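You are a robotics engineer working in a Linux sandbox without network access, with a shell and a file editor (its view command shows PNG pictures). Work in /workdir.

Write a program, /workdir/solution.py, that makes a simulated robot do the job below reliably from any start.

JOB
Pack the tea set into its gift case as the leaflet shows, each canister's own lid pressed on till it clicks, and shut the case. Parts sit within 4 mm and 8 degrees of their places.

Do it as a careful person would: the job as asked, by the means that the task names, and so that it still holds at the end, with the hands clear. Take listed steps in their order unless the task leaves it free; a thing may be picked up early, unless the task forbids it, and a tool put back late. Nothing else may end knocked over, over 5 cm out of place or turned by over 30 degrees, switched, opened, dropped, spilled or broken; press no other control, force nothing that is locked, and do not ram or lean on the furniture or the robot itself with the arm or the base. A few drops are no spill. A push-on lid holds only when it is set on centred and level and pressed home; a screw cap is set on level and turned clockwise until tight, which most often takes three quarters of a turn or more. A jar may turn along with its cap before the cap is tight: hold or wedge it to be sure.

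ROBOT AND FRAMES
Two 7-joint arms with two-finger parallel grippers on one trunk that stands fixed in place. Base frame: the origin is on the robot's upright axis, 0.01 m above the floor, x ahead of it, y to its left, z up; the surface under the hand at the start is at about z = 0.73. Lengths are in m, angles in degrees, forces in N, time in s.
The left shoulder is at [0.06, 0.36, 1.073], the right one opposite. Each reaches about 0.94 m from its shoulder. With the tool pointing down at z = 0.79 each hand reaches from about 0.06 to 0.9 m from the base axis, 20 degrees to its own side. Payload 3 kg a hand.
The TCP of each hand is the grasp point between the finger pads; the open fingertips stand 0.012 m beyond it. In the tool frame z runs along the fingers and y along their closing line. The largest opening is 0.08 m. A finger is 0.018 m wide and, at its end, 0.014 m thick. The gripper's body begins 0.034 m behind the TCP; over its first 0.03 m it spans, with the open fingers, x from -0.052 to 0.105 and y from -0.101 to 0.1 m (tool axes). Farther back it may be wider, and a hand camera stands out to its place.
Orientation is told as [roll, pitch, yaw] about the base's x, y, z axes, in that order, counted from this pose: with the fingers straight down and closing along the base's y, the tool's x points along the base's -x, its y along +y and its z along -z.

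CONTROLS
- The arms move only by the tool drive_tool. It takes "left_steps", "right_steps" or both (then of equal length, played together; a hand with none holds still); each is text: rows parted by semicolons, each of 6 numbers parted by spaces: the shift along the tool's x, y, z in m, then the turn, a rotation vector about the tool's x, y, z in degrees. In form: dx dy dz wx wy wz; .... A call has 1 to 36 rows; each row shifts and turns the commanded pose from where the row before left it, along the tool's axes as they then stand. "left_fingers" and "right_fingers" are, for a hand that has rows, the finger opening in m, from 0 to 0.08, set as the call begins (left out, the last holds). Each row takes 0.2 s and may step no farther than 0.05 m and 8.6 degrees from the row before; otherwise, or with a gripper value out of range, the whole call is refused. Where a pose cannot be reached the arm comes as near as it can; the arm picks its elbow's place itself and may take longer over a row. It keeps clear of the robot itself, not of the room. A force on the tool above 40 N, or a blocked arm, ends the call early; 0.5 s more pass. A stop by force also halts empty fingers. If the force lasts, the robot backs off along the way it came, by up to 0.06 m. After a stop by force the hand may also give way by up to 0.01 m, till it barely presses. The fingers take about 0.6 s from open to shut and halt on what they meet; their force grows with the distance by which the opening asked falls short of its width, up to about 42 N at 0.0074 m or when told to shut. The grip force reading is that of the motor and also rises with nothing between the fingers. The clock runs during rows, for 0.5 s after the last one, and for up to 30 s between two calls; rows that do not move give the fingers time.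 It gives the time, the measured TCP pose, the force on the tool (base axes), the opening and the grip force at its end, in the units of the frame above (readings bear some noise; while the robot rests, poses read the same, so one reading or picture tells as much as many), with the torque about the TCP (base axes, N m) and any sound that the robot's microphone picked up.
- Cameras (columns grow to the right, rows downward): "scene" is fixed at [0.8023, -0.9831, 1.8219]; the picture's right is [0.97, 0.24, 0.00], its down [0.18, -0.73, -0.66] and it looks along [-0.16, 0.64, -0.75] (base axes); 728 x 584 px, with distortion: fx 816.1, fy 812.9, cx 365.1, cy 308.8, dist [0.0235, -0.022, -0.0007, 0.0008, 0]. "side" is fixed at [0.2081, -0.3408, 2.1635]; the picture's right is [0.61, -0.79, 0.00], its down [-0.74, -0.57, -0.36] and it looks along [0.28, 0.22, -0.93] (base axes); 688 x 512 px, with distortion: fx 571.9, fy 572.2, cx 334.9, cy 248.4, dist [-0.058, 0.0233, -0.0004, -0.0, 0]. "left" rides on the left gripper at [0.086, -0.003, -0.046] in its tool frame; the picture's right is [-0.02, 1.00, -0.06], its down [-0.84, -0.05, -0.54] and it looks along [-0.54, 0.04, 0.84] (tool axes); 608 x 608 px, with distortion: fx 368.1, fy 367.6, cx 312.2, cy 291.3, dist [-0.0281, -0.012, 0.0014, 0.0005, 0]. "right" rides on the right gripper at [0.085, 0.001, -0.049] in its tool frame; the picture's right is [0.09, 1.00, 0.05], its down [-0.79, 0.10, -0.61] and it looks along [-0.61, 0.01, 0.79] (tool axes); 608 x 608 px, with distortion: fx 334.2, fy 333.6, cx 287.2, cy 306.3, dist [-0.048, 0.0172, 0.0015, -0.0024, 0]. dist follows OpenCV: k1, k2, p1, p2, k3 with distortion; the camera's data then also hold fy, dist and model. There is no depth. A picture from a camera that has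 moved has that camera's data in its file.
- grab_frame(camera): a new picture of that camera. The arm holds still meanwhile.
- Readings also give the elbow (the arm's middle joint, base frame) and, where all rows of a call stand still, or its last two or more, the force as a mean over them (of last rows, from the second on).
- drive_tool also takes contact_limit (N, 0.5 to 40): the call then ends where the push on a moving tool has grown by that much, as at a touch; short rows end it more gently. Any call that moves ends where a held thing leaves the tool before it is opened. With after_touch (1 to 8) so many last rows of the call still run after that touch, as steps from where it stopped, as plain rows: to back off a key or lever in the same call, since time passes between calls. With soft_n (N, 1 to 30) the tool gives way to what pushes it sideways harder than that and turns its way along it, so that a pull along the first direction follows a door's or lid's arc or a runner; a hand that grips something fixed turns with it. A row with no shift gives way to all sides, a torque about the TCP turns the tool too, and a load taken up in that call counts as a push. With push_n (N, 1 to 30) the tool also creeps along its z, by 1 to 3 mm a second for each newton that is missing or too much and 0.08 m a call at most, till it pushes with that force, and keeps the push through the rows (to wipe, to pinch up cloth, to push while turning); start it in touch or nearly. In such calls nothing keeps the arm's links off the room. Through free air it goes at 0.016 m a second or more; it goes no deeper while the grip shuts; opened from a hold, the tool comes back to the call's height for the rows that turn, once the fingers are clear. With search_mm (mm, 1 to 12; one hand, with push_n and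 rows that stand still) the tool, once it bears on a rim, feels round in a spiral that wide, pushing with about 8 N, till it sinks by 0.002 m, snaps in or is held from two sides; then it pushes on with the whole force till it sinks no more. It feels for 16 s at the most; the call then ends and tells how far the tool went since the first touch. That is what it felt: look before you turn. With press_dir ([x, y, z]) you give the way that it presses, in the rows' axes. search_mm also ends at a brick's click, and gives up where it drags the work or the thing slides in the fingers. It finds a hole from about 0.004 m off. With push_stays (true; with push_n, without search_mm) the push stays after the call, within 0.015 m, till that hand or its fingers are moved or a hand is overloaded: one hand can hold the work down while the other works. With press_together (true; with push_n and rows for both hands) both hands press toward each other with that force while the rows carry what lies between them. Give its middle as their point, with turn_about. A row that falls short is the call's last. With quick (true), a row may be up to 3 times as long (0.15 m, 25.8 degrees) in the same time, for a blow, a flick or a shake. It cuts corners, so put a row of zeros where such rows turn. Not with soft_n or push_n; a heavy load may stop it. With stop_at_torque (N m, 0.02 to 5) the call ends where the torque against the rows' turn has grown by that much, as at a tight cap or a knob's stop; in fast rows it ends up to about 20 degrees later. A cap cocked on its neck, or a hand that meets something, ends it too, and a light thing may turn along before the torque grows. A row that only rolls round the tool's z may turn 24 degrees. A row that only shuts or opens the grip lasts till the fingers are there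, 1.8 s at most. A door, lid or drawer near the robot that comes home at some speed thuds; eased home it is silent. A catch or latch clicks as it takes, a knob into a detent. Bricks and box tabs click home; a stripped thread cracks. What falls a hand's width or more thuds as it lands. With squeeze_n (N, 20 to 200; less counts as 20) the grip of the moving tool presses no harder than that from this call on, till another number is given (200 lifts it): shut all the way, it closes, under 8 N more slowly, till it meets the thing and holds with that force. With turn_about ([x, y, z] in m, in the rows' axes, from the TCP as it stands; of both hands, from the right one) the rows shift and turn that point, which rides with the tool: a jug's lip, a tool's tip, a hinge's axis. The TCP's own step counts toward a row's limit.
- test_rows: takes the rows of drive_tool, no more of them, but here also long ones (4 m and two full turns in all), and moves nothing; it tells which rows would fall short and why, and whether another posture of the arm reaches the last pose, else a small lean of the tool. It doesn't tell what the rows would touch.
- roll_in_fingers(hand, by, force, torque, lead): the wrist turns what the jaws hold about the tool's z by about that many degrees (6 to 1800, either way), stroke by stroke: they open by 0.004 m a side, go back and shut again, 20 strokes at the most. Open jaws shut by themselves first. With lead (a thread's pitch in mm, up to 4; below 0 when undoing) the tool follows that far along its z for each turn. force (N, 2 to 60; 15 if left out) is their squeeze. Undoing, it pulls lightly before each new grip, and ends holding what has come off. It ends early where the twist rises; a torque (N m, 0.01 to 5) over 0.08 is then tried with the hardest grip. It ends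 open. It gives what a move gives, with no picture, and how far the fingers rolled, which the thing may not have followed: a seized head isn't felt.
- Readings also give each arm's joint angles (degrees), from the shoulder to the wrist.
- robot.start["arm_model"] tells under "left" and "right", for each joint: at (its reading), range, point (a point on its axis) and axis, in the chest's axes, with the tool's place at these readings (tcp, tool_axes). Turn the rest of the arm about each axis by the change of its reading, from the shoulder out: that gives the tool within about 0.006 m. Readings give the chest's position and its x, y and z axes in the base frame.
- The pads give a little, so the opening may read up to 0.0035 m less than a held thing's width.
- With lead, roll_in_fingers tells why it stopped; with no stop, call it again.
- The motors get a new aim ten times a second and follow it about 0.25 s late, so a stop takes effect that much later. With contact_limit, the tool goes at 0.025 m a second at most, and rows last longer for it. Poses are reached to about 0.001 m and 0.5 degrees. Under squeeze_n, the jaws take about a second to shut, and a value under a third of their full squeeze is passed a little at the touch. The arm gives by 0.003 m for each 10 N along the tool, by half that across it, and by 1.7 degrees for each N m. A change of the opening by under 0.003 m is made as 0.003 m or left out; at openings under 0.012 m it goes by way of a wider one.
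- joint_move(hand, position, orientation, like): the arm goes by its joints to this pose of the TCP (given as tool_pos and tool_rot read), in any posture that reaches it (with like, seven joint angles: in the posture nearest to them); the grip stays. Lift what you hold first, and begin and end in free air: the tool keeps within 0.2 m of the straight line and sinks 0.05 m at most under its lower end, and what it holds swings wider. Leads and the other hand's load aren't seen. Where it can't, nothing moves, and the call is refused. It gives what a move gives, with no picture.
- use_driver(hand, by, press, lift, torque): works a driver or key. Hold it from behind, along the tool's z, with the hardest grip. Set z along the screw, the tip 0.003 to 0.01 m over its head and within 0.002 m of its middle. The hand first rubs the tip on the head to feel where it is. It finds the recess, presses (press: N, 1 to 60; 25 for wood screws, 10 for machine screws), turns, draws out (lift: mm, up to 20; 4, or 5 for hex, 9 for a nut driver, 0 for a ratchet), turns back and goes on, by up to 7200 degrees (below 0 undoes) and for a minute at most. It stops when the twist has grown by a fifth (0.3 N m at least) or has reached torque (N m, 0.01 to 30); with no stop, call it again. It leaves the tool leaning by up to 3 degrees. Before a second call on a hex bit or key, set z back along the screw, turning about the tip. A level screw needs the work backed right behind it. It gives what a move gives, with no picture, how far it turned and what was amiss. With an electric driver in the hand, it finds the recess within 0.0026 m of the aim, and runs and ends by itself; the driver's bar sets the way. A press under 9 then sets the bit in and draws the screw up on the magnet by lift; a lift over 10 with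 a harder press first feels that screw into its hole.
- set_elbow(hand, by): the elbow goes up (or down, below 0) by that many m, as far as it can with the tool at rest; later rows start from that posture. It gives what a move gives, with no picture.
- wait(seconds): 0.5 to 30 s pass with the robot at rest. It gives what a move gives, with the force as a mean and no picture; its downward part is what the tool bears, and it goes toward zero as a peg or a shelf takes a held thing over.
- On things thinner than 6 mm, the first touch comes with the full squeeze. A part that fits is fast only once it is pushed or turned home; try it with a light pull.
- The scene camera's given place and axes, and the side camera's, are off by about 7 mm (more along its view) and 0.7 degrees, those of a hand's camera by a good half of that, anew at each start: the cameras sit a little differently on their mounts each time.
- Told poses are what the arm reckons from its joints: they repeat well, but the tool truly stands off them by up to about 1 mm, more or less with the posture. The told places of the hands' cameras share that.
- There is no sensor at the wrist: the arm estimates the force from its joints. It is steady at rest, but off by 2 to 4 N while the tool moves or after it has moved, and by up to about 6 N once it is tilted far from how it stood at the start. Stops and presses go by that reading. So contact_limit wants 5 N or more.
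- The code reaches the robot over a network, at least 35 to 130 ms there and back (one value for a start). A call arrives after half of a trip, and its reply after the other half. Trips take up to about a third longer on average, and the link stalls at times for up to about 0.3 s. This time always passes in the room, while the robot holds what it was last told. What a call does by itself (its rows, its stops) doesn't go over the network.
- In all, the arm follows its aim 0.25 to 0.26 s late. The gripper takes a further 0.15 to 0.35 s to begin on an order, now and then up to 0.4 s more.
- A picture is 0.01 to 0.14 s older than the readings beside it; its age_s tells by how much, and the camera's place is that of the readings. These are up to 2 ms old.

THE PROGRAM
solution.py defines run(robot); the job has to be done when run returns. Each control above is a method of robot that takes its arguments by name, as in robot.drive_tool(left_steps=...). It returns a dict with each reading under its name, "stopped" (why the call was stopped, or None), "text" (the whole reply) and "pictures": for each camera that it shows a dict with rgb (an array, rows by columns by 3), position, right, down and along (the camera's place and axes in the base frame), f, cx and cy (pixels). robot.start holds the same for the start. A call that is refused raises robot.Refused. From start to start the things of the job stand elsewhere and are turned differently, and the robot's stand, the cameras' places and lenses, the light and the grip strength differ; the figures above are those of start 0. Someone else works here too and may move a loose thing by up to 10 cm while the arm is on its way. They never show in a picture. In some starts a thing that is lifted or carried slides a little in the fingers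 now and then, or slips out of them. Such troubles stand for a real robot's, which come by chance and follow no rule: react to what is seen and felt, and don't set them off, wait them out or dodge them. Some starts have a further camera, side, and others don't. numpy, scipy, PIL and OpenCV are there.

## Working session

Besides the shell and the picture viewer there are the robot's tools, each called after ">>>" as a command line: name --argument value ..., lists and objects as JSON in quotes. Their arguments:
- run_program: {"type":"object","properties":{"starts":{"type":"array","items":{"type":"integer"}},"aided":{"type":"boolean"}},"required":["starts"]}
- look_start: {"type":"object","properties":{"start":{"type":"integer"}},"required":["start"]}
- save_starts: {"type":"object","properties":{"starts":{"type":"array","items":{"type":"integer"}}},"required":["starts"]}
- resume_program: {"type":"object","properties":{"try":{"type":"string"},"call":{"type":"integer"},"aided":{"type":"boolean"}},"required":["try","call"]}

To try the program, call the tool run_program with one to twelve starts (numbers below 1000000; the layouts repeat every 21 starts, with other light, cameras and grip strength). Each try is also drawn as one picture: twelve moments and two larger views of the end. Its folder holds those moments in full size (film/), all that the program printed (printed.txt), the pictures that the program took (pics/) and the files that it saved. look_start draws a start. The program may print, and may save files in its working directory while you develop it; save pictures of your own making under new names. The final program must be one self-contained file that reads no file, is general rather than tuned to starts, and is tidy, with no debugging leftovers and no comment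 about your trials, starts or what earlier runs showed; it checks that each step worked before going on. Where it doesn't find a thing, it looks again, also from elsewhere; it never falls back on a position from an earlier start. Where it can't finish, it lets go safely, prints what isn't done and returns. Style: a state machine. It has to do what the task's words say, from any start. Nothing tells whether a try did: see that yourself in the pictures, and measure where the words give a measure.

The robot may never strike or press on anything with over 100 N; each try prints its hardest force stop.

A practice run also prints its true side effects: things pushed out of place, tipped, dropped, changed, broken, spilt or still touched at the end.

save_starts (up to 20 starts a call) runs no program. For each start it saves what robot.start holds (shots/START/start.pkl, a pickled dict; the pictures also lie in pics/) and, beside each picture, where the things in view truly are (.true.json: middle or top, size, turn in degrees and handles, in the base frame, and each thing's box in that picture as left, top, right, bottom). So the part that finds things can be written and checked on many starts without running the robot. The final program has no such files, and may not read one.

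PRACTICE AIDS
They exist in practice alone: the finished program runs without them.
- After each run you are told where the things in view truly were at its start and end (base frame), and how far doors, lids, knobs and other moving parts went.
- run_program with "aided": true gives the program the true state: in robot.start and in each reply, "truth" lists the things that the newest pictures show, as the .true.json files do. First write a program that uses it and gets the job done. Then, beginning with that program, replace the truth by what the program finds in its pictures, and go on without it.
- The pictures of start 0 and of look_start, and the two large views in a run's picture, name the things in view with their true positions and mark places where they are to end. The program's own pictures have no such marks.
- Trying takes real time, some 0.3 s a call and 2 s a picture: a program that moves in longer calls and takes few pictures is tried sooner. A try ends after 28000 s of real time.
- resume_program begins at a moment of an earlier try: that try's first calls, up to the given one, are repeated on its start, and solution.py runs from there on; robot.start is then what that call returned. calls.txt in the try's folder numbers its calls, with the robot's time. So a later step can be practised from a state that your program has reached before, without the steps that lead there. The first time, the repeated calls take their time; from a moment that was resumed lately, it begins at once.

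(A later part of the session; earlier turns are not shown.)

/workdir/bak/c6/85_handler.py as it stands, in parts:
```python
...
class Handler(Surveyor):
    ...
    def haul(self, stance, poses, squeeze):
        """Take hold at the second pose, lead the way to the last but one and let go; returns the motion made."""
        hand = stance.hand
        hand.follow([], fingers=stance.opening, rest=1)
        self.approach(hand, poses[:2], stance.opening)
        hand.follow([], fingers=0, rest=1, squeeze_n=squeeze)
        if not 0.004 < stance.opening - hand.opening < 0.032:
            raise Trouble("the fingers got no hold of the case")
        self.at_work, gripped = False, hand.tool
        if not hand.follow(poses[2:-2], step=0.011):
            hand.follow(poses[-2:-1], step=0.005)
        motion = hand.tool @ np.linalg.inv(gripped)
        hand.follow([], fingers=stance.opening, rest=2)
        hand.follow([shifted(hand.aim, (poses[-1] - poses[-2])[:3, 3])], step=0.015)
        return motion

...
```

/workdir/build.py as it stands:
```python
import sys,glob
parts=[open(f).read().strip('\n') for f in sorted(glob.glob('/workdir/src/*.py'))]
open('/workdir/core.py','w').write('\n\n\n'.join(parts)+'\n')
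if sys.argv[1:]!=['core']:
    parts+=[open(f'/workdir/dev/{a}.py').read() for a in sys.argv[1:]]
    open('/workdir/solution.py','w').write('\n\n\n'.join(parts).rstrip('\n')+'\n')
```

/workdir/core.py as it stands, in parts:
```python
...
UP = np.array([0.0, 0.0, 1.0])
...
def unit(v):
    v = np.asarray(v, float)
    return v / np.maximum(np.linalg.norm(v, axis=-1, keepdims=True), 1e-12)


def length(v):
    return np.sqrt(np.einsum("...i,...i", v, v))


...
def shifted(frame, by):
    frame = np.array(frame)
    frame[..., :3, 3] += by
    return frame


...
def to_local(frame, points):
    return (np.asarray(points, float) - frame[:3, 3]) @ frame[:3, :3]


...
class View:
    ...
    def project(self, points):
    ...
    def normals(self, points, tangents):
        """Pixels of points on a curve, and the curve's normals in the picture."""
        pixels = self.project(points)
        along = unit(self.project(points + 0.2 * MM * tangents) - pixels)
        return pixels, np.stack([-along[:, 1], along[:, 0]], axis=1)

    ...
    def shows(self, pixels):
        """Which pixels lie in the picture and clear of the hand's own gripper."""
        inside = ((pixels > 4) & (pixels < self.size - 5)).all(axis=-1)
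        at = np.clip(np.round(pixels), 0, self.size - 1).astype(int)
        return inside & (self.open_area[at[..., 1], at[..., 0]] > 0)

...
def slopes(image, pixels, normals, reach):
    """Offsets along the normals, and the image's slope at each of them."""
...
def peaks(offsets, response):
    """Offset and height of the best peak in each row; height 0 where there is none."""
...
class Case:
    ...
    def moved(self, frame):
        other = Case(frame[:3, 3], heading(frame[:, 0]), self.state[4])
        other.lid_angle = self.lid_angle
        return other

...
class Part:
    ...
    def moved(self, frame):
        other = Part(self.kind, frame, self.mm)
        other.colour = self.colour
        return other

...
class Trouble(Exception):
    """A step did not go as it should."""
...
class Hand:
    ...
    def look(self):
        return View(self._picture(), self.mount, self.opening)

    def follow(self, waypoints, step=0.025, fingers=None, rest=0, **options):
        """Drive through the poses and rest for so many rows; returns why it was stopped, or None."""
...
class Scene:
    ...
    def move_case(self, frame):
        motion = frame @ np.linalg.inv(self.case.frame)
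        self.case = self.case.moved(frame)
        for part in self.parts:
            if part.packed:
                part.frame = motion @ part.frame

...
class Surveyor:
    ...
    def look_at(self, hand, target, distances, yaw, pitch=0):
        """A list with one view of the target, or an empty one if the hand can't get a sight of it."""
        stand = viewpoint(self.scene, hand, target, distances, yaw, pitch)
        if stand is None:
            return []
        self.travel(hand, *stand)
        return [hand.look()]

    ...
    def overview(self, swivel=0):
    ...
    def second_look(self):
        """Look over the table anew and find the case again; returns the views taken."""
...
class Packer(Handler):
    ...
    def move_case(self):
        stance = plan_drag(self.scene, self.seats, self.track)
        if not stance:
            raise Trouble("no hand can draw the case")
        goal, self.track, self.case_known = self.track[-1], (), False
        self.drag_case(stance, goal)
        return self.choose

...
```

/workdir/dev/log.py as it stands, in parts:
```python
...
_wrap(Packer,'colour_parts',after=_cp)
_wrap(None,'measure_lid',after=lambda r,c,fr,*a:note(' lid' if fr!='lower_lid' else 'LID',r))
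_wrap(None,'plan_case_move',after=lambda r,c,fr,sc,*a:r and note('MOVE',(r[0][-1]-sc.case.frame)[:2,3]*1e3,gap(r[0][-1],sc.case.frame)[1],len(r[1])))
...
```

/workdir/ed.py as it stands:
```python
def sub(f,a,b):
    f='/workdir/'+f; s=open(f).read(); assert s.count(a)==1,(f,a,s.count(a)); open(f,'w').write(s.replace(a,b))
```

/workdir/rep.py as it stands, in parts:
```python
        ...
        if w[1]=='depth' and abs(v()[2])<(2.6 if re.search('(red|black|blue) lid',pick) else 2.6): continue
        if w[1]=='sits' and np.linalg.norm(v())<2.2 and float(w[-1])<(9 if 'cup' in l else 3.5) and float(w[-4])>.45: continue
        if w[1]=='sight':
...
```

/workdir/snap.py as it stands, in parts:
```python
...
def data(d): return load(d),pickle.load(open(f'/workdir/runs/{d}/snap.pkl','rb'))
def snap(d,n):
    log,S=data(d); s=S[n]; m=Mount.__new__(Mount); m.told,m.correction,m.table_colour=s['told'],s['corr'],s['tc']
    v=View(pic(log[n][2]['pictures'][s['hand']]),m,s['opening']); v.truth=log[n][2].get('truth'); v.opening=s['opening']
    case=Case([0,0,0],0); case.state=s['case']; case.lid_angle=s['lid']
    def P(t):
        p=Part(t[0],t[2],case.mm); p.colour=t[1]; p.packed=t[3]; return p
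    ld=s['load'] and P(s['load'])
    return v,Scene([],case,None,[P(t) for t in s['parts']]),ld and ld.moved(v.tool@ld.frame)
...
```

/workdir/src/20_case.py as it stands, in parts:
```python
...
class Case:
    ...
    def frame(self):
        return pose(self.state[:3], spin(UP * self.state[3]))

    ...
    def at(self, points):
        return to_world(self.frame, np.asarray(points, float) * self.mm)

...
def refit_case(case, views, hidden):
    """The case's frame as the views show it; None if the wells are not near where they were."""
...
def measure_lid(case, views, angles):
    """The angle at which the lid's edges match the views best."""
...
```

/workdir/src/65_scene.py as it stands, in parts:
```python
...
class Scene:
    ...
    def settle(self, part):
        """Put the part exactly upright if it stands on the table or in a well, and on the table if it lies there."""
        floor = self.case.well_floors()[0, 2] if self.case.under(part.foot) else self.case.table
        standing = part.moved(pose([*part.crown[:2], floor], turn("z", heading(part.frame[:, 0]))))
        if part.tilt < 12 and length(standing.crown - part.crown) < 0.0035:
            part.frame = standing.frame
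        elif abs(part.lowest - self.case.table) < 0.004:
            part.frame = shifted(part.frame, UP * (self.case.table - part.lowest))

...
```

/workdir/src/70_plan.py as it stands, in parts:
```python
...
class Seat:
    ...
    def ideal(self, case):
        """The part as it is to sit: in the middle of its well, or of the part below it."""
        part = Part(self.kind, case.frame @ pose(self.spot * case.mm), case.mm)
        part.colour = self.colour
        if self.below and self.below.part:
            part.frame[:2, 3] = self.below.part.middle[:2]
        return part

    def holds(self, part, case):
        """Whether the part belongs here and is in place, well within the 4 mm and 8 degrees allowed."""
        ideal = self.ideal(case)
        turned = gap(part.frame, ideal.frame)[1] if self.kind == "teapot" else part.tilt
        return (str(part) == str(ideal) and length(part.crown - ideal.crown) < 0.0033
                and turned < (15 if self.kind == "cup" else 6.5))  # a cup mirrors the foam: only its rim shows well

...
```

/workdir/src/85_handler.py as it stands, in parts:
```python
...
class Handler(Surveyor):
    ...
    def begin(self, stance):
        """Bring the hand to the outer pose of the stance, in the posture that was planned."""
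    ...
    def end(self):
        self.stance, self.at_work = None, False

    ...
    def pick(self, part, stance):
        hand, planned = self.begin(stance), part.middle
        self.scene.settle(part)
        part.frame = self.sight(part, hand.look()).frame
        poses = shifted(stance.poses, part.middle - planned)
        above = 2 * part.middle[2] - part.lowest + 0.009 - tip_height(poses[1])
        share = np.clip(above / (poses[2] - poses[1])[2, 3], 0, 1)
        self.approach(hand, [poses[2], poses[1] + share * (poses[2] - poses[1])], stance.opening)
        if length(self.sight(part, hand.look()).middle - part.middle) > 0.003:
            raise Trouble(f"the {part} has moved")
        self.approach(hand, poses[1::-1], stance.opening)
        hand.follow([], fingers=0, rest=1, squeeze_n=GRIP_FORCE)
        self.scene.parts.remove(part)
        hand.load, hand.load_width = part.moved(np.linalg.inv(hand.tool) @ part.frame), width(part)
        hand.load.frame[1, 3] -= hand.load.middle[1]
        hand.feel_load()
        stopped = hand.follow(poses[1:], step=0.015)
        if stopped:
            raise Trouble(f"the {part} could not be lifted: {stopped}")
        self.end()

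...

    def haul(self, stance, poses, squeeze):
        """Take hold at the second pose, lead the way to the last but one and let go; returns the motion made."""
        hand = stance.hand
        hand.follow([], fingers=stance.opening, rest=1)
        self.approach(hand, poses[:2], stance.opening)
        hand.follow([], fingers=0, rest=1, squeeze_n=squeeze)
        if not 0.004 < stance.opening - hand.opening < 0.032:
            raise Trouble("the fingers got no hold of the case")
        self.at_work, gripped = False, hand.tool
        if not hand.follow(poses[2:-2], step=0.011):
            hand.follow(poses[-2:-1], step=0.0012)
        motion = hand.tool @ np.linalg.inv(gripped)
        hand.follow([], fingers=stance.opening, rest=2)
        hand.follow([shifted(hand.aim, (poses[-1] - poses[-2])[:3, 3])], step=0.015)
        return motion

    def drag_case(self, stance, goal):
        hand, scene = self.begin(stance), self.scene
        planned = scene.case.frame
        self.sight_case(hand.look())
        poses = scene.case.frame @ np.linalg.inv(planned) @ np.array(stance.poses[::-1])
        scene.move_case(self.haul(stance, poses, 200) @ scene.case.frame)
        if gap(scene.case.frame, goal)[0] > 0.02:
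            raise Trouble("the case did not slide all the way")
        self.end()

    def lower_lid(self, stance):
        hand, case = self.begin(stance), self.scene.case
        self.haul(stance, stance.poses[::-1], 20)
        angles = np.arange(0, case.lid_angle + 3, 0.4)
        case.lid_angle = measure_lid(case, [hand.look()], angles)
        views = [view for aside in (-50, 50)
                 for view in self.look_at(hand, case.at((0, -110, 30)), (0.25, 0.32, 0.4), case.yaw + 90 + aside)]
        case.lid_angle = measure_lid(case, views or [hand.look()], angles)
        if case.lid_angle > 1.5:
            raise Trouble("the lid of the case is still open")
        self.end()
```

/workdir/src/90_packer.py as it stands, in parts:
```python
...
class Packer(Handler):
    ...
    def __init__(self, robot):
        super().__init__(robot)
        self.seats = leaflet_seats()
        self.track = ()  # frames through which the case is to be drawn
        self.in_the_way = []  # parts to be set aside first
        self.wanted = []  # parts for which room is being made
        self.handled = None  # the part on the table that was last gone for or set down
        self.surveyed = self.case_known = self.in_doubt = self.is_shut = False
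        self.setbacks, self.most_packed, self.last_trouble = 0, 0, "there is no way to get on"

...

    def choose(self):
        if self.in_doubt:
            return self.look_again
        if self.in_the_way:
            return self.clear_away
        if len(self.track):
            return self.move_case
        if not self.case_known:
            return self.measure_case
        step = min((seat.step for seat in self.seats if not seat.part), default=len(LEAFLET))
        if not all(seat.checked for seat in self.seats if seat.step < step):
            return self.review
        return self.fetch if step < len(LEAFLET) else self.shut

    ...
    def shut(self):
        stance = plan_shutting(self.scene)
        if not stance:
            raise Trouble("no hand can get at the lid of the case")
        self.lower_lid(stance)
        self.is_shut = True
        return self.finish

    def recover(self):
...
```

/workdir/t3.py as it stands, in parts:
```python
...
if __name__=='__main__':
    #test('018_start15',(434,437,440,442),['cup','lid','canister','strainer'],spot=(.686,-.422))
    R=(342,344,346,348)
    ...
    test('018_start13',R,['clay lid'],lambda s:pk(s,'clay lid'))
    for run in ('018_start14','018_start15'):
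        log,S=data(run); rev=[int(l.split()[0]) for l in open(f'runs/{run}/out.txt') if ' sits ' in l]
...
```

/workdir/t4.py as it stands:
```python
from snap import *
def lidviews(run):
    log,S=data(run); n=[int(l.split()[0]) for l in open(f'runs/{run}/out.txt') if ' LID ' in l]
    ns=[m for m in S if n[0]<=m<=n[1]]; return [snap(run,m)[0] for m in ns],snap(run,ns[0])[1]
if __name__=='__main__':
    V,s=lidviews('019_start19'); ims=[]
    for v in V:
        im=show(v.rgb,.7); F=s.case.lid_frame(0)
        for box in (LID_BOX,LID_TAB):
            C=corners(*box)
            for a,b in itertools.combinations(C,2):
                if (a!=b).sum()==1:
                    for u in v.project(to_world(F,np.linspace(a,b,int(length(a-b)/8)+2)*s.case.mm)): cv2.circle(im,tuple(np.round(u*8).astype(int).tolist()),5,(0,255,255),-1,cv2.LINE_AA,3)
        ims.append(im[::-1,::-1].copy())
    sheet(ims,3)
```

View /workdir/view/p.png

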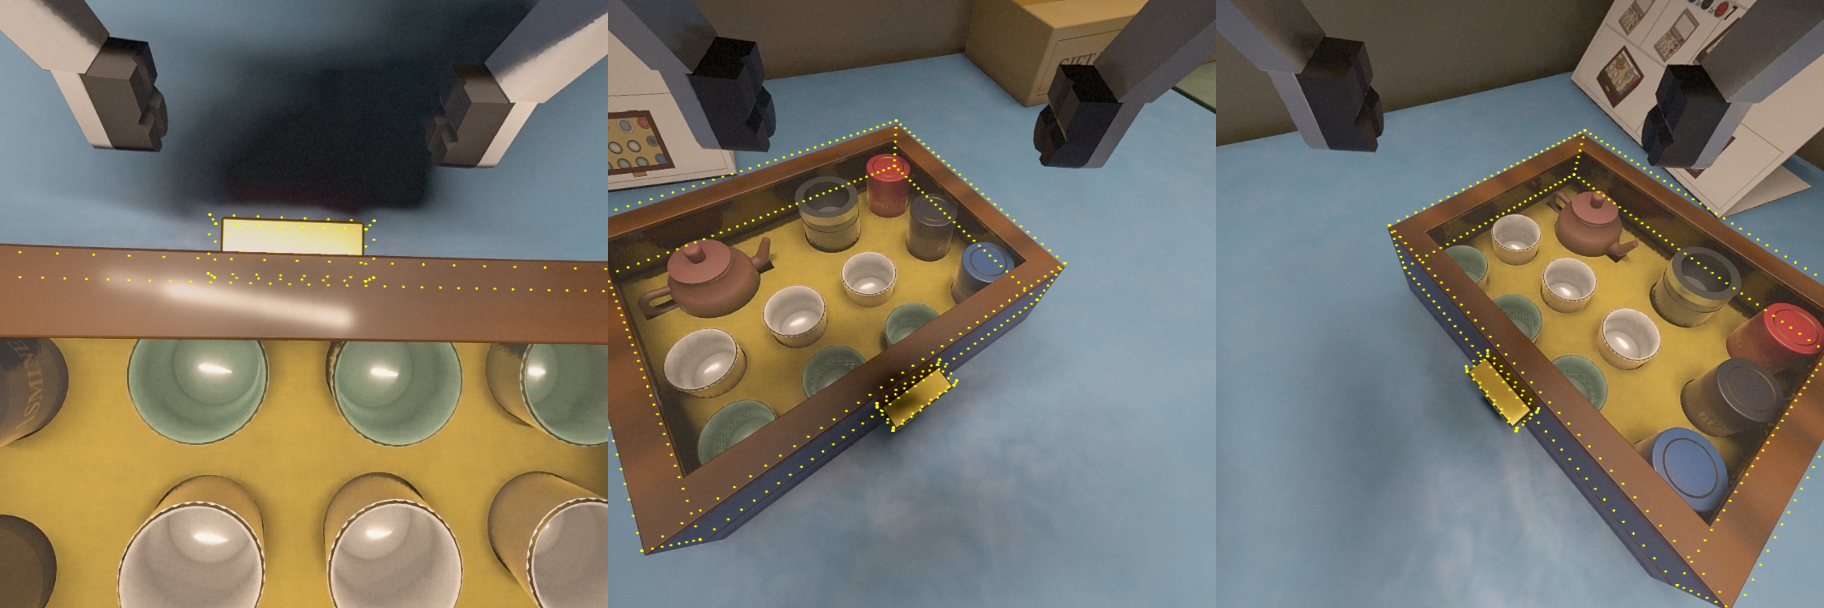

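```bash
cd /workdir && cat > t5.py <<'E'
from t4 import *
np.set_printoptions(precision=1)
def rect(x,y0,y1,z,n=25):
    C=np.array([(-x,y0,z),(x,y0,z),(x,y1,z),(-x,y1,z),(-x,y0,z)],float)
    return np.vstack([np.linspace(a,b,n)[1:-1] for a,b in zip(C,C[1:])]),np.repeat(unit(np.diff(C,axis=0)),n-2,axis=0)
for run in ['018_start14','018_start15']+['019_start%d'%k for k in (0,16,17,18,19)]:
    V,s=lidviews(run); s.case.lid_angle=0; V=V[1:]
    f=refit_case(s.case,V,s.parts_hide); d=f is not None and to_local(s.case.frame,f[:3,3])*1e3
    if f is not None: s.move_case(f)
    c=s.case; x=np.array([150,-115,115,56.]); 
    for reach in (8,5,3,2):
        P,A=rect(*x); M=[]
        for v in V:
            px,nm=v.normals(c.at(P),A@c.frame[:3,:3].T); o,sl=slopes(v.rgb[...,0]-v.rgb[...,2],px,nm,reach); off,st=peaks(o,np.abs(sl)); ok=v.shows(px)&(st>4); M.append((v,ok,(px+nm*off[:,None])[ok],nm[ok]))
        r=least_squares(lambda x:np.concatenate([((v.project(c.at(rect(*x)[0][ok]))-p)*n).sum(1) for v,ok,p,n in M]),x,loss='cauchy'); x=r.x
    print(run,'scale %.3f'%c.state[4],d,x,x*c.state[4],len(r.fun),np.median(np.abs(r.fun)).round(2),measure_lid(c,V,np.arange(0,40,.4)))
E
python3 t5.py; sed -n '/^def refit_case/,/^def measure_lid/p' src/20_case.py
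```

```text
018_start14 scale 0.975 [ 1.4 -1.7 -0.4] [ 195.5 -130.2  115.    28.5] [ 190.6 -127.   112.1   27.8] 12 0.33 0.0
018_start15 scale 1.005 [ 1.5 -2.7 -0.1] [ 150.6 -113.9  115.9   54.6] [ 151.4 -114.4  116.5   54.9] 170 0.16 0.0
019_start0 scale 0.980 [ 1.3 -1.6  0.3] [ 151.7 -114.9  116.1   54.1] [ 148.7 -112.6  113.7   53. ] 121 0.11 0.0
019_start16 scale 0.976 [ 1.5 -1.8 -0.3] [ 77.9 -88.6 347.4  96. ] [ 76.  -86.5 339.1  93.7] 21 0.12 0.0
019_start17 scale 1.018 [ 0.9 -2.7 -0.4] [ 69.9 -88.1 115.   98.8] [ 71.2 -89.7 117.1 100.6] 14 0.19 1.2000000000000002
019_start18 scale 0.959 [ 1.5 -1.4  0.1] [  877340.9  -725942.9  1565866.3 -1322480.6] [  841773.1  -696512.9  1502385.4 -1268866.7] 24 0.2 0.0
019_start19 scale 1.052 [ 0.5 -1.9  0.2] [ 152.4 -114.1  118.5   52.4] [ 160.4 -120.1  124.7   55.2] 127 0.2 0.0
def refit_case(case, views, hidden):
    """The case's frame as the views show it; None if the wells are not near where they were."""
    spread = np.array([0.003, 0.003, 0.0006, 0.015, 0])
    trial = copy.copy(case)

    def misses(x):
        trial.state = case.state + x * spread
        return trial.well_misses(views, matches) + x[4]

    x = np.zeros(5)
    for reach in (12, 5, 2.5):
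        matches = [trial.match_wells(view, reach, hidden) for view in views]
        expected = sum(match[3] for match in matches)
        if expected < 30:
            return case.frame
        x = least_squares(lambda x: np.concatenate([softened(misses(x), 0.25 * reach) / 1.2, x]), x, method="lm").x
        agreeing = (np.abs(misses(x)) < 1.2).sum()
    return trial.frame if agreeing > 0.4 * expected else None


def measure_lid(case, views, angles):
```

```bash
cd /workdir && python3 - <<'E'
from ed import sub
sub('src/70_plan.py','''        return (str(part) == str(ideal) and length(part.crown - ideal.crown) < 0.0033
''','''        off = part.crown - ideal.crown
        return (str(part) == str(ideal) and length(off[:2]) < 0.003 and -0.006 < off[2] < 0.003
''')
sub('src/65_scene.py','''length(standing.crown - part.crown) < 0.0035''','''-0.006 < (part.crown - standing.crown)[2] < 0.003''')
sub('src/85_handler.py','''        self.haul(stance, stance.poses[::-1], 20)
        angles = np.arange(0, case.lid_angle + 3, 0.4)
        case.lid_angle = measure_lid(case, [hand.look()], angles)
        views = [view for aside in (-50, 50)
                 for view in self.look_at(hand, case.at((0, -110, 30)), (0.25, 0.32, 0.4), case.yaw + 90 + aside)]
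        case.lid_angle = measure_lid(case, views or [hand.look()], angles)
        if case.lid_angle > 1.5:
            raise Trouble("the lid of the case is still open")
        self.end()
''','''        self.haul(stance, stance.poses[::-1], 20)
        self.scene.case.lid_angle = 0.0
        self.end()
''')
sub('src/85_handler.py','''        hand, case = self.begin(stance), self.scene.case
        self.haul(''','''        self.begin(stance)
        self.haul(''')
sub('src/85_handler.py','''        if not 0.004 < stance.opening - hand.opening < 0.032:
            raise Trouble("the fingers got no hold of the case")
        self.at_work, gripped = False, hand.tool
        if not hand.follow(poses[2:-2], step=0.011):
            hand.follow(poses[-2:-1], step=0.0012)
        motion = hand.tool @ np.linalg.inv(gripped)
        hand.follow([], fingers=stance.opening, rest=2)
        hand.follow([shifted(hand.aim, (poses[-1] - poses[-2])[:3, 3])], step=0.015)
        return motion
''','''        self.at_work, gripped, stopped = False, hand.tool, None
        for way, step in ((poses[2:-2][:2], 0.011), (poses[4:-2], 0.011), (poses[-2:-1], 0.0012)):
            if not 0.004 < stance.opening - hand.opening < 0.032:
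                stopped = "the fingers have no hold of it"
            if len(way) and not stopped:
                stopped = hand.follow(way, step=step)
        motion = hand.tool @ np.linalg.inv(gripped)
        hand.follow([], fingers=stance.opening, rest=2)
        hand.follow([shifted(hand.aim, -length((poses[-1] - poses[-2])[:3, 3]) * hand.aim[:3, 2])], step=0.015)
        if stopped:
            raise Trouble(f"the case did not follow the hand: {stopped}")
        return motion
''')
sub('src/90_packer.py','''        self.lower_lid(stance)
        self.is_shut = True
        return self.finish
''','''        self.lid_moved = True
        self.lower_lid(stance)
        return self.check_lid

    def check_lid(self):
        """See how far open the lid of the case stands after it has been moved."""
        views = self.second_look()
        case = self.scene.case
        case.lid_angle = measure_lid(case, views, np.arange(0, 135, 0.4))
        self.lid_moved, self.is_shut = False, case.lid_angle < 2.5
        self.setbacks, self.last_trouble = self.setbacks + 3, "the lid of the case stays open"
        return self.finish if self.is_shut else self.shut
''')
sub('src/90_packer.py','''        self.surveyed = self.case_known = self.in_doubt = self.is_shut = False''','''        self.surveyed = self.case_known = self.in_doubt = self.lid_moved = self.is_shut = False''')
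sub('src/90_packer.py','''    def choose(self):
        if self.in_doubt:''','''    def choose(self):
        if self.lid_moved:
            return self.check_lid
        if self.in_doubt:''')
E
sed -n '/^def plan_drag/,$p' src/70_plan.py
```

```text
def plan_drag(scene, seats, frames):
    """The best way to draw the case through these frames, with a finger in an empty well.

    Its poses: clear above the end, from the end back to the start, and clear above the start.
    """
    case, filled = scene.case, {seat.well for seat in seats if seat.part}
    grips = np.array([pads_at((x * case.mm, y * case.mm, (0.06 * pitch - 5) * MM), yaw + flip, pitch)
                      for x, y, yaw, wells in PINCHES if not filled & wells
                      for flip in (0, 180) for pitch in (0, 20, 35)])
    ways = frames[None, ::-1] @ grips[:, None]
    ways = np.concatenate([shifted(ways[:, :1], 0.06 * UP), ways, shifted(ways[:, -1:], 0.06 * UP)], axis=1)
    found = []
    for hand in scene.hands:
        postures, able = trace(hand.arm, ways)
        gaps = np.where(able, 1.0, 0.0)
        for k, frame in enumerate([frames[-1], *frames[::-1], frames[0]]):
            left = gaps > 0.001
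            if left.any():
                there = scene.with_case_at(frame)
                gaps[left] = np.minimum(gaps[left], there.clearance(hand, postures[left, k], PINCH_OPENING, []))
        costs = effort(hand.arm, postures, ways[:, 0], np.maximum(gaps, 0)) + 5 * length(grips[:, :2, 3])
        found += [Stance(hand, *each, PINCH_OPENING) for each in zip(ways, postures[:, -1], costs)]
    return cheapest(found)


def case_tracks(scene):
    """Ways along which the case can slide without meeting the room, as frames, with a cost for each."""
    case, room = scene.case, scene.room
    moves = np.array(list(itertools.product(np.arange(-0.36, 0.13, 0.04), np.arange(-0.28, 0.29, 0.04),
                                            range(-165, 181, 15), (0.0, 0.5))))
    moves = moves[(moves[:, 3] == 0) | (moves[:, 2] != 0)]
    share, wait = np.linspace(0, 1, 13), moves[:, 3:]
    frames = np.tile(case.frame, (len(moves), len(share), 1, 1))
    frames[..., :2, 3] += np.minimum(1, share / (1 - wait))[..., None] * moves[:, None, :2]
    yaws = case.yaw + np.maximum(0, (share - wait) / (1 - wait)) * moves[:, 2:3]
    frames[..., :3, :3] = turn("z", yaws.reshape(-1, 1)).reshape(frames[..., :3, :3].shape)
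    base = corners(*CASE_BOX)[1::2] * case.mm
    lid = to_local(case.frame, to_world(case.lid_frame(), corners(*LID_BOX)[1::2] * case.mm))
    outline = np.unique(np.vstack([np.linspace(a, b, 5) for face in (base, lid)
                                   for a, b in face[[(0, 1), (1, 3), (3, 2), (2, 0)], :]]).round(5), axis=0)
    points = carried(frames.reshape(-1, 4, 4), outline)
    gaps = np.minimum(room.distance(points), room.inset(points)).min(axis=1).reshape(len(moves), -1)
    free = (gaps > np.minimum(0.015, gaps[:, :1] - 0.003)).all(axis=1) & (gaps[:, -1] > 0.02)
    return frames[free], (4 * length(moves[:, :2]) + np.abs(moves[:, 2]) / 60 + 0.4 * moves[:, 3])[free]


def swept_parts(case, tracks, parts):
    """For each track, which of the parts the case would run into."""
    feet = np.reshape([part.foot for part in parts], (-1, 3))
    local = (feet - tracks[..., None, :3, 3]) @ tracks[..., :3, :3] / case.mm
    gaps = box_distance(local[..., :2], CASE_BOX[0, :2], CASE_BOX[1, :2] + (0, 62))
    needed = np.minimum([part.shape.span + 10 for part in parts], gaps[:, :1] - 1)
    return (gaps < needed).any(axis=1)


def plan_case_move(scene, seats):
    """Where the case has to go so that all that is left can be reached.

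    Returns its track and the parts to be cleared away first, or None if no move helps.
    """
    loose = [part for part in scene.parts if not part.packed]
    bare = scene.without(*loose)
    stuck = [part for part in loose if not plan_pick(bare, part)]
    away = bare.with_case_at(shifted(scene.case.frame, (5, 0, 0)))
    freeable = {part: stance.cost for part in stuck for stance in [plan_pick(away, part)] if stance}

    def within_reach(part):
        return lambda trial: any(stance and stance.cost < freeable[part] + 0.7 for stance in [plan_pick(trial, part)])

    needs = [within_reach(part) for part in freeable] + [plan_shutting]
    needs += [lambda trial, seat=seat: can_fill(trial, seats, seat) for seat in seats if not seat.part]

    def serves(trial):
        for need in needs:
            if not need(trial):
                needs.insert(0, needs.pop(needs.index(need)))
                return False
        return True

    if serves(bare):
        return None
    tracks, costs = case_tracks(scene)
    swept = swept_parts(scene.case, tracks, loose)
    wells = carried(tracks[:, -1], WELLS * (1, 1, 0) * scene.case.mm)
    reach = np.min([length((wells - hand.arm.shoulder)[..., :2]) for hand in scene.hands], axis=0).max(axis=1)
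    hopeful = (reach < 0.78) & ~swept[:, [part in stuck for part in loose]].any(axis=1)
    costs = costs + 0.6 * swept.sum(axis=1)
    trials = ((k, bare.with_case_at(tracks[k, -1])) for k in sorted(np.flatnonzero(hopeful), key=costs.item))
    for k, trial in itertools.islice((each for each in trials if serves(each[1])), 60):
        if plan_drag(scene.without(*set(loose) - set(stuck)), seats, tracks[k]):
            return tracks[k], [part for part, hit in zip(loose, swept[k])
                               if hit or not (part in stuck or plan_pick(trial, part))]
    return None
```

```bash
cd /workdir && python3 - <<'E'
from ed import sub
s=open('src/85_handler.py').read(); o=open('bak/c6/85_handler.py').read()
a,b=s.index('    def haul('),s.index('    def drag_case(')
s=s[:a]+o[o.index('    def haul('):o.index('    def drag_case(')].replace('step=0.005)\n        motion','step=0.0012)\n        motion')+s[b:]
s=s.replace('''        self.scene.case.lid_angle = 0.0
''','''        stance.hand.follow([shifted(stance.hand.aim, 0.025 * UP)])
''')
open('src/85_handler.py','w').write(s)
E
python3 build.py core; cat > t5.py <<'E'
from snap import *
import time
log,S=data('019_start19')
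for lo,hi in ((573,598),(603,632)):
    ns=[n for n in S if lo<n<hi and S[n]['fr']=='overview']; V=[snap('019_start19',n)[0] for n in ns]; s=snap('019_start19',555)[1]
    f=refit_case(s.case,V,s.parts_hide); print(len(V),s.case.lid_angle,to_local(s.case.frame,f[:3,3])*1e3); s.move_case(f)
    t=time.time(); A=np.arange(0,135,.4); a=measure_lid(s.case,V,A); b=measure_lid(s.case,V,A[abs(A-a)>3]); print(a,b,time.time()-t)
log,S=data('019_start16')
ns=[n for n in S if 507<n<540 and S[n]['fr']=='overview']; V=[snap('019_start16',n)[0] for n in ns]; s=snap('019_start16',ns[0])[1]
print(s.case.lid_angle,measure_lid(s.case,V,A))
E
python3 t5.py
```

```text
12 102.6 [ 0.4548 -1.89   -0.0395]
0.0 3.2 2.144711494445801
12 102.6 [ 0.3599 -1.7442 -0.0007]
0.0 9.200000000000001 2.101031541824341
102.30000000000001 101.60000000000001
```

```bash
cd /workdir && python3 - <<'E'
from ed import sub
sub('dev/log.py',"fr!='lower_lid'","fr!='check_lid'")
sub('rep.py',"np.linalg.norm(v())<2.2 and","np.linalg.norm(v()*(1,1,.6))<2.2 and")
E
python3 build.py log rec
```

```text
(no output)
```

>>> run_program --starts '[43,44,45,46,47,48]' --aided true

```text
start 43: the program ran to its end; ended at 875 s after 503 calls; force stops 0; side effects: none; picture: runs/020_start43/film.png
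truly, at the start (base frame, m): wooden gift case middle [0.499, 0.17, 0.751], turned -16.0 degrees; small clay teapot middle [0.638, 0.552, 0.759], turned -102.0 degrees; small clay lid middle [0.512, 0.439, 0.747], turned -139.0 degrees; green serving beaker middle [0.685, -0.154, 0.763], turned 90.0 degrees; tea strainer middle [0.474, 0.513, 0.749], turned 47.0 degrees; white tasting cup middle [0.72, 0.198, 0.756], turned -59.0 degrees; white tasting cup middle [0.808, 0.272, 0.756], turned 44.0 degrees; white tasting cup middle [0.6, -0.036, 0.756], turned -88.0 degrees; green tasting cup middle [0.801, 0.1, 0.756], turned -151.0 degrees; green tasting cup middle [0.699, -0.066, 0.756], turned 157.0 degrees; green tasting cup middle [0.346, 0.514, 0.756], turned 149.0 degrees; red tea canister middle [0.601, -0.2, 0.765], turned 46.0 degrees; black tea canister middle [0.572, 0.513, 0.765], turned 2.0 degrees; blue tea canister middle [0.567, 0.663, 0.765], turned 165.0 degrees; red canister lid middle [0.394, -0.091, 0.743], turned -23.0 degrees; black canister lid middle [0.84, 0.039, 0.743], turned -125.0 degrees
truly, at the end (base frame, m): wooden gift case middle [0.499, 0.168, 0.751], turned -15.0 degrees; small clay teapot middle [0.439, 0.255, 0.77], turned -15.0 degrees; small clay lid middle [0.439, 0.255, 0.801], turned 65.0 degrees; green serving beaker middle [0.556, 0.225, 0.773], turned 115.0 degrees; tea strainer middle [0.556, 0.224, 0.797], turned -88.0 degrees; white tasting cup middle [0.458, 0.167, 0.766], turned -55.0 degrees; white tasting cup middle [0.528, 0.147, 0.766], turned 78.0 degrees; white tasting cup middle [0.386, 0.186, 0.766], turned -133.0 degrees; green tasting cup middle [0.439, 0.1, 0.766], turned 153.0 degrees; green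 tasting cup middle [0.369, 0.12, 0.766], turned 171.0 degrees; green tasting cup middle [0.51, 0.081, 0.766], turned 93.0 degrees; red tea canister middle [0.631, 0.211, 0.775], turned 121.0 degrees; black tea canister middle [0.61, 0.138, 0.775], turned -73.0 degrees; blue tea canister middle [0.59, 0.065, 0.775], turned 80.0 degrees; red canister lid middle [0.631, 0.211, 0.804], turned 32.0 degrees; black canister lid middle [0.61, 0.138, 0.804], turned 39.0 degrees

start 44: the program ran to its end; ended at 1032 s after 579 calls; force stops 0; side effects: none; picture: runs/020_start44/film.png
truly, at the start (base frame, m): wooden gift case middle [0.719, 0.081, 0.749], turned 4.0 degrees; small clay teapot middle [0.434, 0.29, 0.758], turned 107.0 degrees; small clay lid middle [0.592, 0.556, 0.745], turned 71.0 degrees; green serving beaker middle [0.441, 0.125, 0.761], turned -4.0 degrees; tea strainer middle [0.57, 0.469, 0.747], turned -157.0 degrees; white tasting cup middle [0.567, -0.105, 0.754], turned 11.0 degrees; white tasting cup middle [0.72, 0.333, 0.754], turned -129.0 degrees; white tasting cup middle [0.756, 0.481, 0.754], turned -133.0 degrees; green tasting cup middle [0.617, -0.209, 0.754], turned 75.0 degrees; green tasting cup middle [0.728, 0.4, 0.754], turned 18.0 degrees; green tasting cup middle [0.829, 0.303, 0.754], turned -67.0 degrees; red tea canister middle [0.505, -0.306, 0.763], turned 123.0 degrees; black tea canister middle [0.855, -0.094, 0.763], turned 14.0 degrees; blue tea canister middle [0.657, 0.387, 0.763], turned 62.0 degrees; red canister lid middle [0.49, -0.039, 0.741], turned -121.0 degrees; black canister lid middle [0.395, -0.017, 0.741], turned 53.0 degrees
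truly, at the end (base frame, m): wooden gift case middle [0.441, -0.041, 0.749], turned 4.0 degrees; small clay teapot middle [0.352, 0.022, 0.768], turned 5.0 degrees; small clay lid middle [0.352, 0.023, 0.8], turned -6.0 degrees; green serving beaker middle [0.477, 0.033, 0.772], turned 31.0 degrees; tea strainer middle [0.478, 0.033, 0.796], turned 157.0 degrees; white tasting cup middle [0.401, -0.056, 0.765], turned 85.0 degrees; white tasting cup middle [0.478, -0.052, 0.765], turned 96.0 degrees; white tasting cup middle [0.326, -0.062, 0.765], turned -129.0 degrees; green tasting cup middle [0.406, -0.128, 0.765], turned 79.0 degrees; green tasting cup middle [0.331, -0.133, 0.765], turned -8.0 degrees; green tasting cup middle [0.482, -0.122, 0.765], turned 168.0 degrees; red tea canister middle [0.555, 0.045, 0.774], turned 68.0 degrees; black tea canister middle [0.559, -0.033, 0.774], turned 78.0 degrees; blue tea canister middle [0.566, -0.11, 0.774], turned 26.0 degrees; red canister lid middle [0.555, 0.045, 0.803], turned 163.0 degrees; black canister lid middle [0.559, -0.033, 0.803], turned 87.0 degrees

start 45: the program ran to its end; ended at 1002 s after 548 calls; force stops 0; side effects: none; picture: runs/020_start45/film.png
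truly, at the start (base frame, m): wooden gift case middle [0.609, 0.138, 0.762], turned -73.0 degrees; small clay teapot middle [0.574, 0.443, 0.769], turned -116.0 degrees; small clay lid middle [0.578, -0.294, 0.758], turned 114.0 degrees; green serving beaker middle [0.412, -0.077, 0.773], turned -99.0 degrees; tea strainer middle [0.702, -0.174, 0.759], turned -67.0 degrees; white tasting cup middle [0.773, 0.422, 0.766], turned 76.0 degrees; white tasting cup middle [0.717, 0.36, 0.766], turned 94.0 degrees; white tasting cup middle [0.536, 0.565, 0.766], turned -56.0 degrees; green tasting cup middle [0.367, 0.018, 0.766], turned 117.0 degrees; green tasting cup middle [0.736, 0.491, 0.766], turned -37.0 degrees; green tasting cup middle [0.365, 0.112, 0.766], turned 98.0 degrees; red tea canister middle [0.845, 0.081, 0.775], turned 153.0 degrees; black tea canister middle [0.631, 0.603, 0.775], turned -1.0 degrees; blue tea canister middle [0.453, -0.218, 0.775], turned 140.0 degrees; red canister lid middle [0.343, 0.496, 0.754], turned 42.0 degrees; black canister lid middle [0.552, -0.183, 0.754], turned 80.0 degrees
truly, at the end (base frame, m): wooden gift case middle [0.569, 0.179, 0.762], turned -178.0 degrees; small clay teapot middle [0.652, 0.116, 0.78], turned -175.0 degrees; small clay lid middle [0.652, 0.116, 0.81], turned -144.0 degrees; green serving beaker middle [0.532, 0.109, 0.783], turned 103.0 degrees; tea strainer middle [0.532, 0.109, 0.806], turned -48.0 degrees; white tasting cup middle [0.536, 0.19, 0.776], turned 18.0 degrees; white tasting cup middle [0.679, 0.196, 0.776], turned 76.0 degrees; white tasting cup middle [0.608, 0.193, 0.776], turned -84.0 degrees; green tasting cup middle [0.533, 0.258, 0.776], turned -151.0 degrees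; green tasting cup middle [0.677, 0.263, 0.776], turned -43.0 degrees; green tasting cup middle [0.605, 0.261, 0.776], turned 71.0 degrees; red tea canister middle [0.459, 0.101, 0.785], turned 76.0 degrees; black tea canister middle [0.456, 0.175, 0.785], turned -69.0 degrees; blue tea canister middle [0.454, 0.249, 0.785], turned 162.0 degrees; red canister lid middle [0.459, 0.101, 0.813], turned 34.0 degrees; black canister lid middle [0.456, 0.175, 0.813], turned 119.0 degrees

start 46: the program ran to its end; ended at 863 s after 486 calls; force stops 0; side effects: none; picture: runs/020_start46/film.png
truly, at the start (base frame, m): wooden gift case middle [0.48, -0.058, 0.758], turned 82.0 degrees; small clay teapot middle [0.381, 0.379, 0.766], turned -95.0 degrees; small clay lid middle [0.655, -0.472, 0.754], turned -94.0 degrees; green serving beaker middle [0.562, 0.212, 0.77], turned -110.0 degrees; tea strainer middle [0.752, 0.174, 0.755], turned -25.0 degrees; white tasting cup middle [0.669, 0.265, 0.763], turned 178.0 degrees; white tasting cup middle [0.662, 0.192, 0.763], turned 163.0 degrees; white tasting cup middle [0.466, -0.375, 0.763], turned 94.0 degrees; green tasting cup middle [0.665, 0.366, 0.763], turned -49.0 degrees; green tasting cup middle [0.718, 0.059, 0.763], turned -154.0 degrees; green tasting cup middle [0.714, -0.297, 0.763], turned -83.0 degrees; red tea canister middle [0.748, -0.161, 0.772], turned 117.0 degrees; black tea canister middle [0.323, 0.216, 0.772], turned -112.0 degrees; blue tea canister middle [0.579, -0.337, 0.772], turned 63.0 degrees; red canister lid middle [0.857, -0.282, 0.75], turned 0.0 degrees; black canister lid middle [0.542, 0.32, 0.75], turned -177.0 degrees
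truly, at the end (base frame, m): wooden gift case middle [0.518, -0.051, 0.758], turned 153.0 degrees; small clay teapot middle [0.561, -0.15, 0.777], turned 153.0 degrees; small clay lid middle [0.56, -0.151, 0.809], turned -41.0 degrees; green serving beaker middle [0.45, -0.096, 0.781], turned -58.0 degrees; tea strainer middle [0.45, -0.095, 0.805], turned -52.0 degrees; white tasting cup middle [0.559, -0.058, 0.773], turned 151.0 degrees; white tasting cup middle [0.627, -0.092, 0.773], turned -134.0 degrees; white tasting cup middle [0.494, -0.024, 0.773], turned -113.0 degrees; green tasting cup middle [0.659, -0.029, 0.773], turned -126.0 degrees; green tasting cup middle [0.592, 0.005, 0.773], turned 109.0 degrees; green tasting cup middle [0.525, 0.038, 0.773], turned 10.0 degrees; red tea canister middle [0.379, -0.067, 0.783], turned -79.0 degrees; black tea canister middle [0.414, 0.002, 0.783], turned -69.0 degrees; blue tea canister middle [0.448, 0.072, 0.783], turned 96.0 degrees; red canister lid middle [0.379, -0.067, 0.812], turned -86.0 degrees; black canister lid middle [0.414, 0.002, 0.812], turned 136.0 degrees

start 47: the program ran to its end; ended at 899 s after 516 calls; force stops 0; side effects: none; picture: runs/020_start47/film.png
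truly, at the start (base frame, m): wooden gift case middle [0.628, 0.048, 0.755], turned -90.0 degrees; small clay teapot middle [0.45, 0.292, 0.763], turned -51.0 degrees; small clay lid middle [0.392, -0.199, 0.751], turned -21.0 degrees; green serving beaker middle [0.697, -0.213, 0.767], turned -143.0 degrees; tea strainer middle [0.781, 0.237, 0.752], turned 30.0 degrees; white tasting cup middle [0.825, 0.4, 0.759], turned 177.0 degrees; white tasting cup middle [0.474, 0.462, 0.759], turned 178.0 degrees; white tasting cup middle [0.669, 0.256, 0.759], turned -160.0 degrees; green tasting cup middle [0.844, 0.172, 0.759], turned 32.0 degrees; green tasting cup middle [0.548, -0.281, 0.759], turned 144.0 degrees; green tasting cup middle [0.679, 0.402, 0.759], turned 150.0 degrees; red tea canister middle [0.855, -0.039, 0.769], turned 52.0 degrees; black tea canister middle [0.434, 0.135, 0.769], turned 53.0 degrees; blue tea canister middle [0.779, -0.249, 0.769], turned -32.0 degrees; red canister lid middle [0.705, -0.358, 0.747], turned 14.0 degrees; black canister lid middle [0.601, -0.172, 0.747], turned -158.0 degrees
truly, at the end (base frame, m): wooden gift case middle [0.467, 0.047, 0.755], turned -1.0 degrees; small clay teapot middle [0.387, 0.115, 0.773], turned 0.0 degrees; small clay lid middle [0.387, 0.115, 0.804], turned 9.0 degrees; green serving beaker middle [0.508, 0.116, 0.777], turned -84.0 degrees; tea strainer middle [0.507, 0.116, 0.801], turned 12.0 degrees; white tasting cup middle [0.429, 0.033, 0.77], turned 14.0 degrees; white tasting cup middle [0.354, 0.036, 0.77], turned -174.0 degrees; white tasting cup middle [0.5, 0.034, 0.77], turned -171.0 degrees; green tasting cup middle [0.499, -0.036, 0.77], turned 151.0 degrees;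 green tasting cup middle [0.353, -0.034, 0.77], turned -177.0 degrees; green tasting cup middle [0.426, -0.034, 0.77], turned 18.0 degrees; red tea canister middle [0.584, 0.12, 0.779], turned 161.0 degrees; black tea canister middle [0.582, 0.044, 0.779], turned -28.0 degrees; blue tea canister middle [0.581, -0.031, 0.779], turned -3.0 degrees; red canister lid middle [0.584, 0.12, 0.807], turned 53.0 degrees; black canister lid middle [0.582, 0.044, 0.807], turned -149.0 degrees

start 48: the program ran to its end; ended at 852 s after 497 calls; force stops 0; side effects: none; picture: runs/020_start48/film.png
truly, at the start (base frame, m): wooden gift case middle [0.538, 0.008, 0.765], turned 155.0 degrees; small clay teapot middle [0.429, 0.246, 0.772], turned -159.0 degrees; small clay lid middle [0.604, 0.363, 0.761], turned -28.0 degrees; green serving beaker middle [0.377, -0.198, 0.776], turned 139.0 degrees; tea strainer middle [0.397, -0.342, 0.762], turned 70.0 degrees; white tasting cup middle [0.815, 0.06, 0.769], turned 74.0 degrees; white tasting cup middle [0.931, -0.176, 0.769], turned 37.0 degrees; white tasting cup middle [0.78, -0.052, 0.769], turned 46.0 degrees; green tasting cup middle [0.785, 0.387, 0.769], turned 26.0 degrees; green tasting cup middle [0.624, 0.217, 0.769], turned -46.0 degrees; green tasting cup middle [0.511, 0.351, 0.769], turned 57.0 degrees; red tea canister middle [0.751, 0.21, 0.778], turned -122.0 degrees; black tea canister middle [0.618, -0.336, 0.778], turned -53.0 degrees; blue tea canister middle [0.767, -0.137, 0.778], turned 37.0 degrees; red canister lid middle [0.73, -0.246, 0.757], turned -82.0 degrees; black canister lid middle [0.69, -0.38, 0.757], turned -155.0 degrees
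truly, at the end (base frame, m): wooden gift case middle [0.458, 0.011, 0.765], turned 170.0 degrees; small clay teapot middle [0.523, -0.067, 0.782], turned 169.0 degrees; small clay lid middle [0.523, -0.066, 0.812], turned -69.0 degrees; green serving beaker middle [0.409, -0.047, 0.786], turned -92.0 degrees; tea strainer middle [0.409, -0.048, 0.808], turned 70.0 degrees; white tasting cup middle [0.497, 0.017, 0.779], turned -103.0 degrees; white tasting cup middle [0.428, 0.028, 0.779], turned -87.0 degrees; white tasting cup middle [0.567, 0.003, 0.779], turned 16.0 degrees; green tasting cup middle [0.509, 0.081, 0.779], turned -45.0 degrees; green tasting cup middle [0.579, 0.068, 0.779], turned -100.0 degrees; green tasting cup middle [0.441, 0.094, 0.779], turned -13.0 degrees; red tea canister middle [0.337, -0.04, 0.788], turned 108.0 degrees; black tea canister middle [0.35, 0.031, 0.788], turned 107.0 degrees; blue tea canister middle [0.361, 0.101, 0.788], turned 46.0 degrees; red canister lid middle [0.337, -0.04, 0.815], turned 38.0 degrees; black canister lid middle [0.35, 0.031, 0.815], turned -105.0 degrees
```

```bash
cd /workdir && python3 rep.py 020 2>&1 | cut -c1-200 | head -120
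```

```text
--- 020_start43 snaps 3 502 == finish t=871 cpu=56
52 STOCK 16 views 20 []
473 ! drive_tool stopped: stopped in row 7 (left hand): the held thing left the tool heard: thud
502 LID 0.0
--- 020_start44 snaps 3 578 == finish t=1028 cpu=70
54 STOCK 16 views 20 []
54 MOVE [-280. -120.] 0.0 5
578 LID 0.0
--- 020_start45 snaps 3 547 == finish t=998 cpu=119
52 STOCK 16 views 20 []
52 MOVE [-40. 40.] 105.0 0
134 ~SLID drive_tool strainer [-3.7 0.6 16.8] tilt 1 vs 0.0
134 TROUBLE the strainer is not in the fingers <strainer right lean 12 cost 2.6>
172 FALLEN ['strainer'] 4 [ 702. -186. 759.9] strainer [ 700.8 -187.5 758.8] tilt 0.0 ev 214.02 tea strainer [ 0.2 -0.5 0.2] 0
267 ! drive_tool stopped: stopped in row 5 (left hand): the held thing left the tool
267 ~SLID drive_tool green cup [ 0.2 0.3 55.5] tilt 0 vs 0.36
267 TROUBLE the green cup is not in the fingers <green cup left lean 0 cost 2.2>
308 FALLEN ['cup'] 4 [742. 494. 759.7] cup [735.7 490.9 765.2] tilt 0.0 ev 84.5 green tasting cup [-0.7 0.1 0.8] 0
465 ~SLID drive_tool black lid [-0.3 -0.8 3.5] tilt 0 vs 0.28
547 LID 0.0
--- 020_start46 snaps 3 485 == finish t=860 cpu=60
51 STOCK 16 views 20 []
51 MOVE [40. 0.] 75.0 1
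485 LID 0.0
--- 020_start47 snaps 3 515 == finish t=895 cpu=155
51 STOCK 16 views 20 []
51 MOVE [-160. 0.] 90.0 2
515 LID 0.0
--- 020_start48 snaps 3 496 == finish t=848 cpu=60
50 STOCK 16 views 20 []
50 MOVE [-80. 0.] 15.0 1
496 LID 0.0
```

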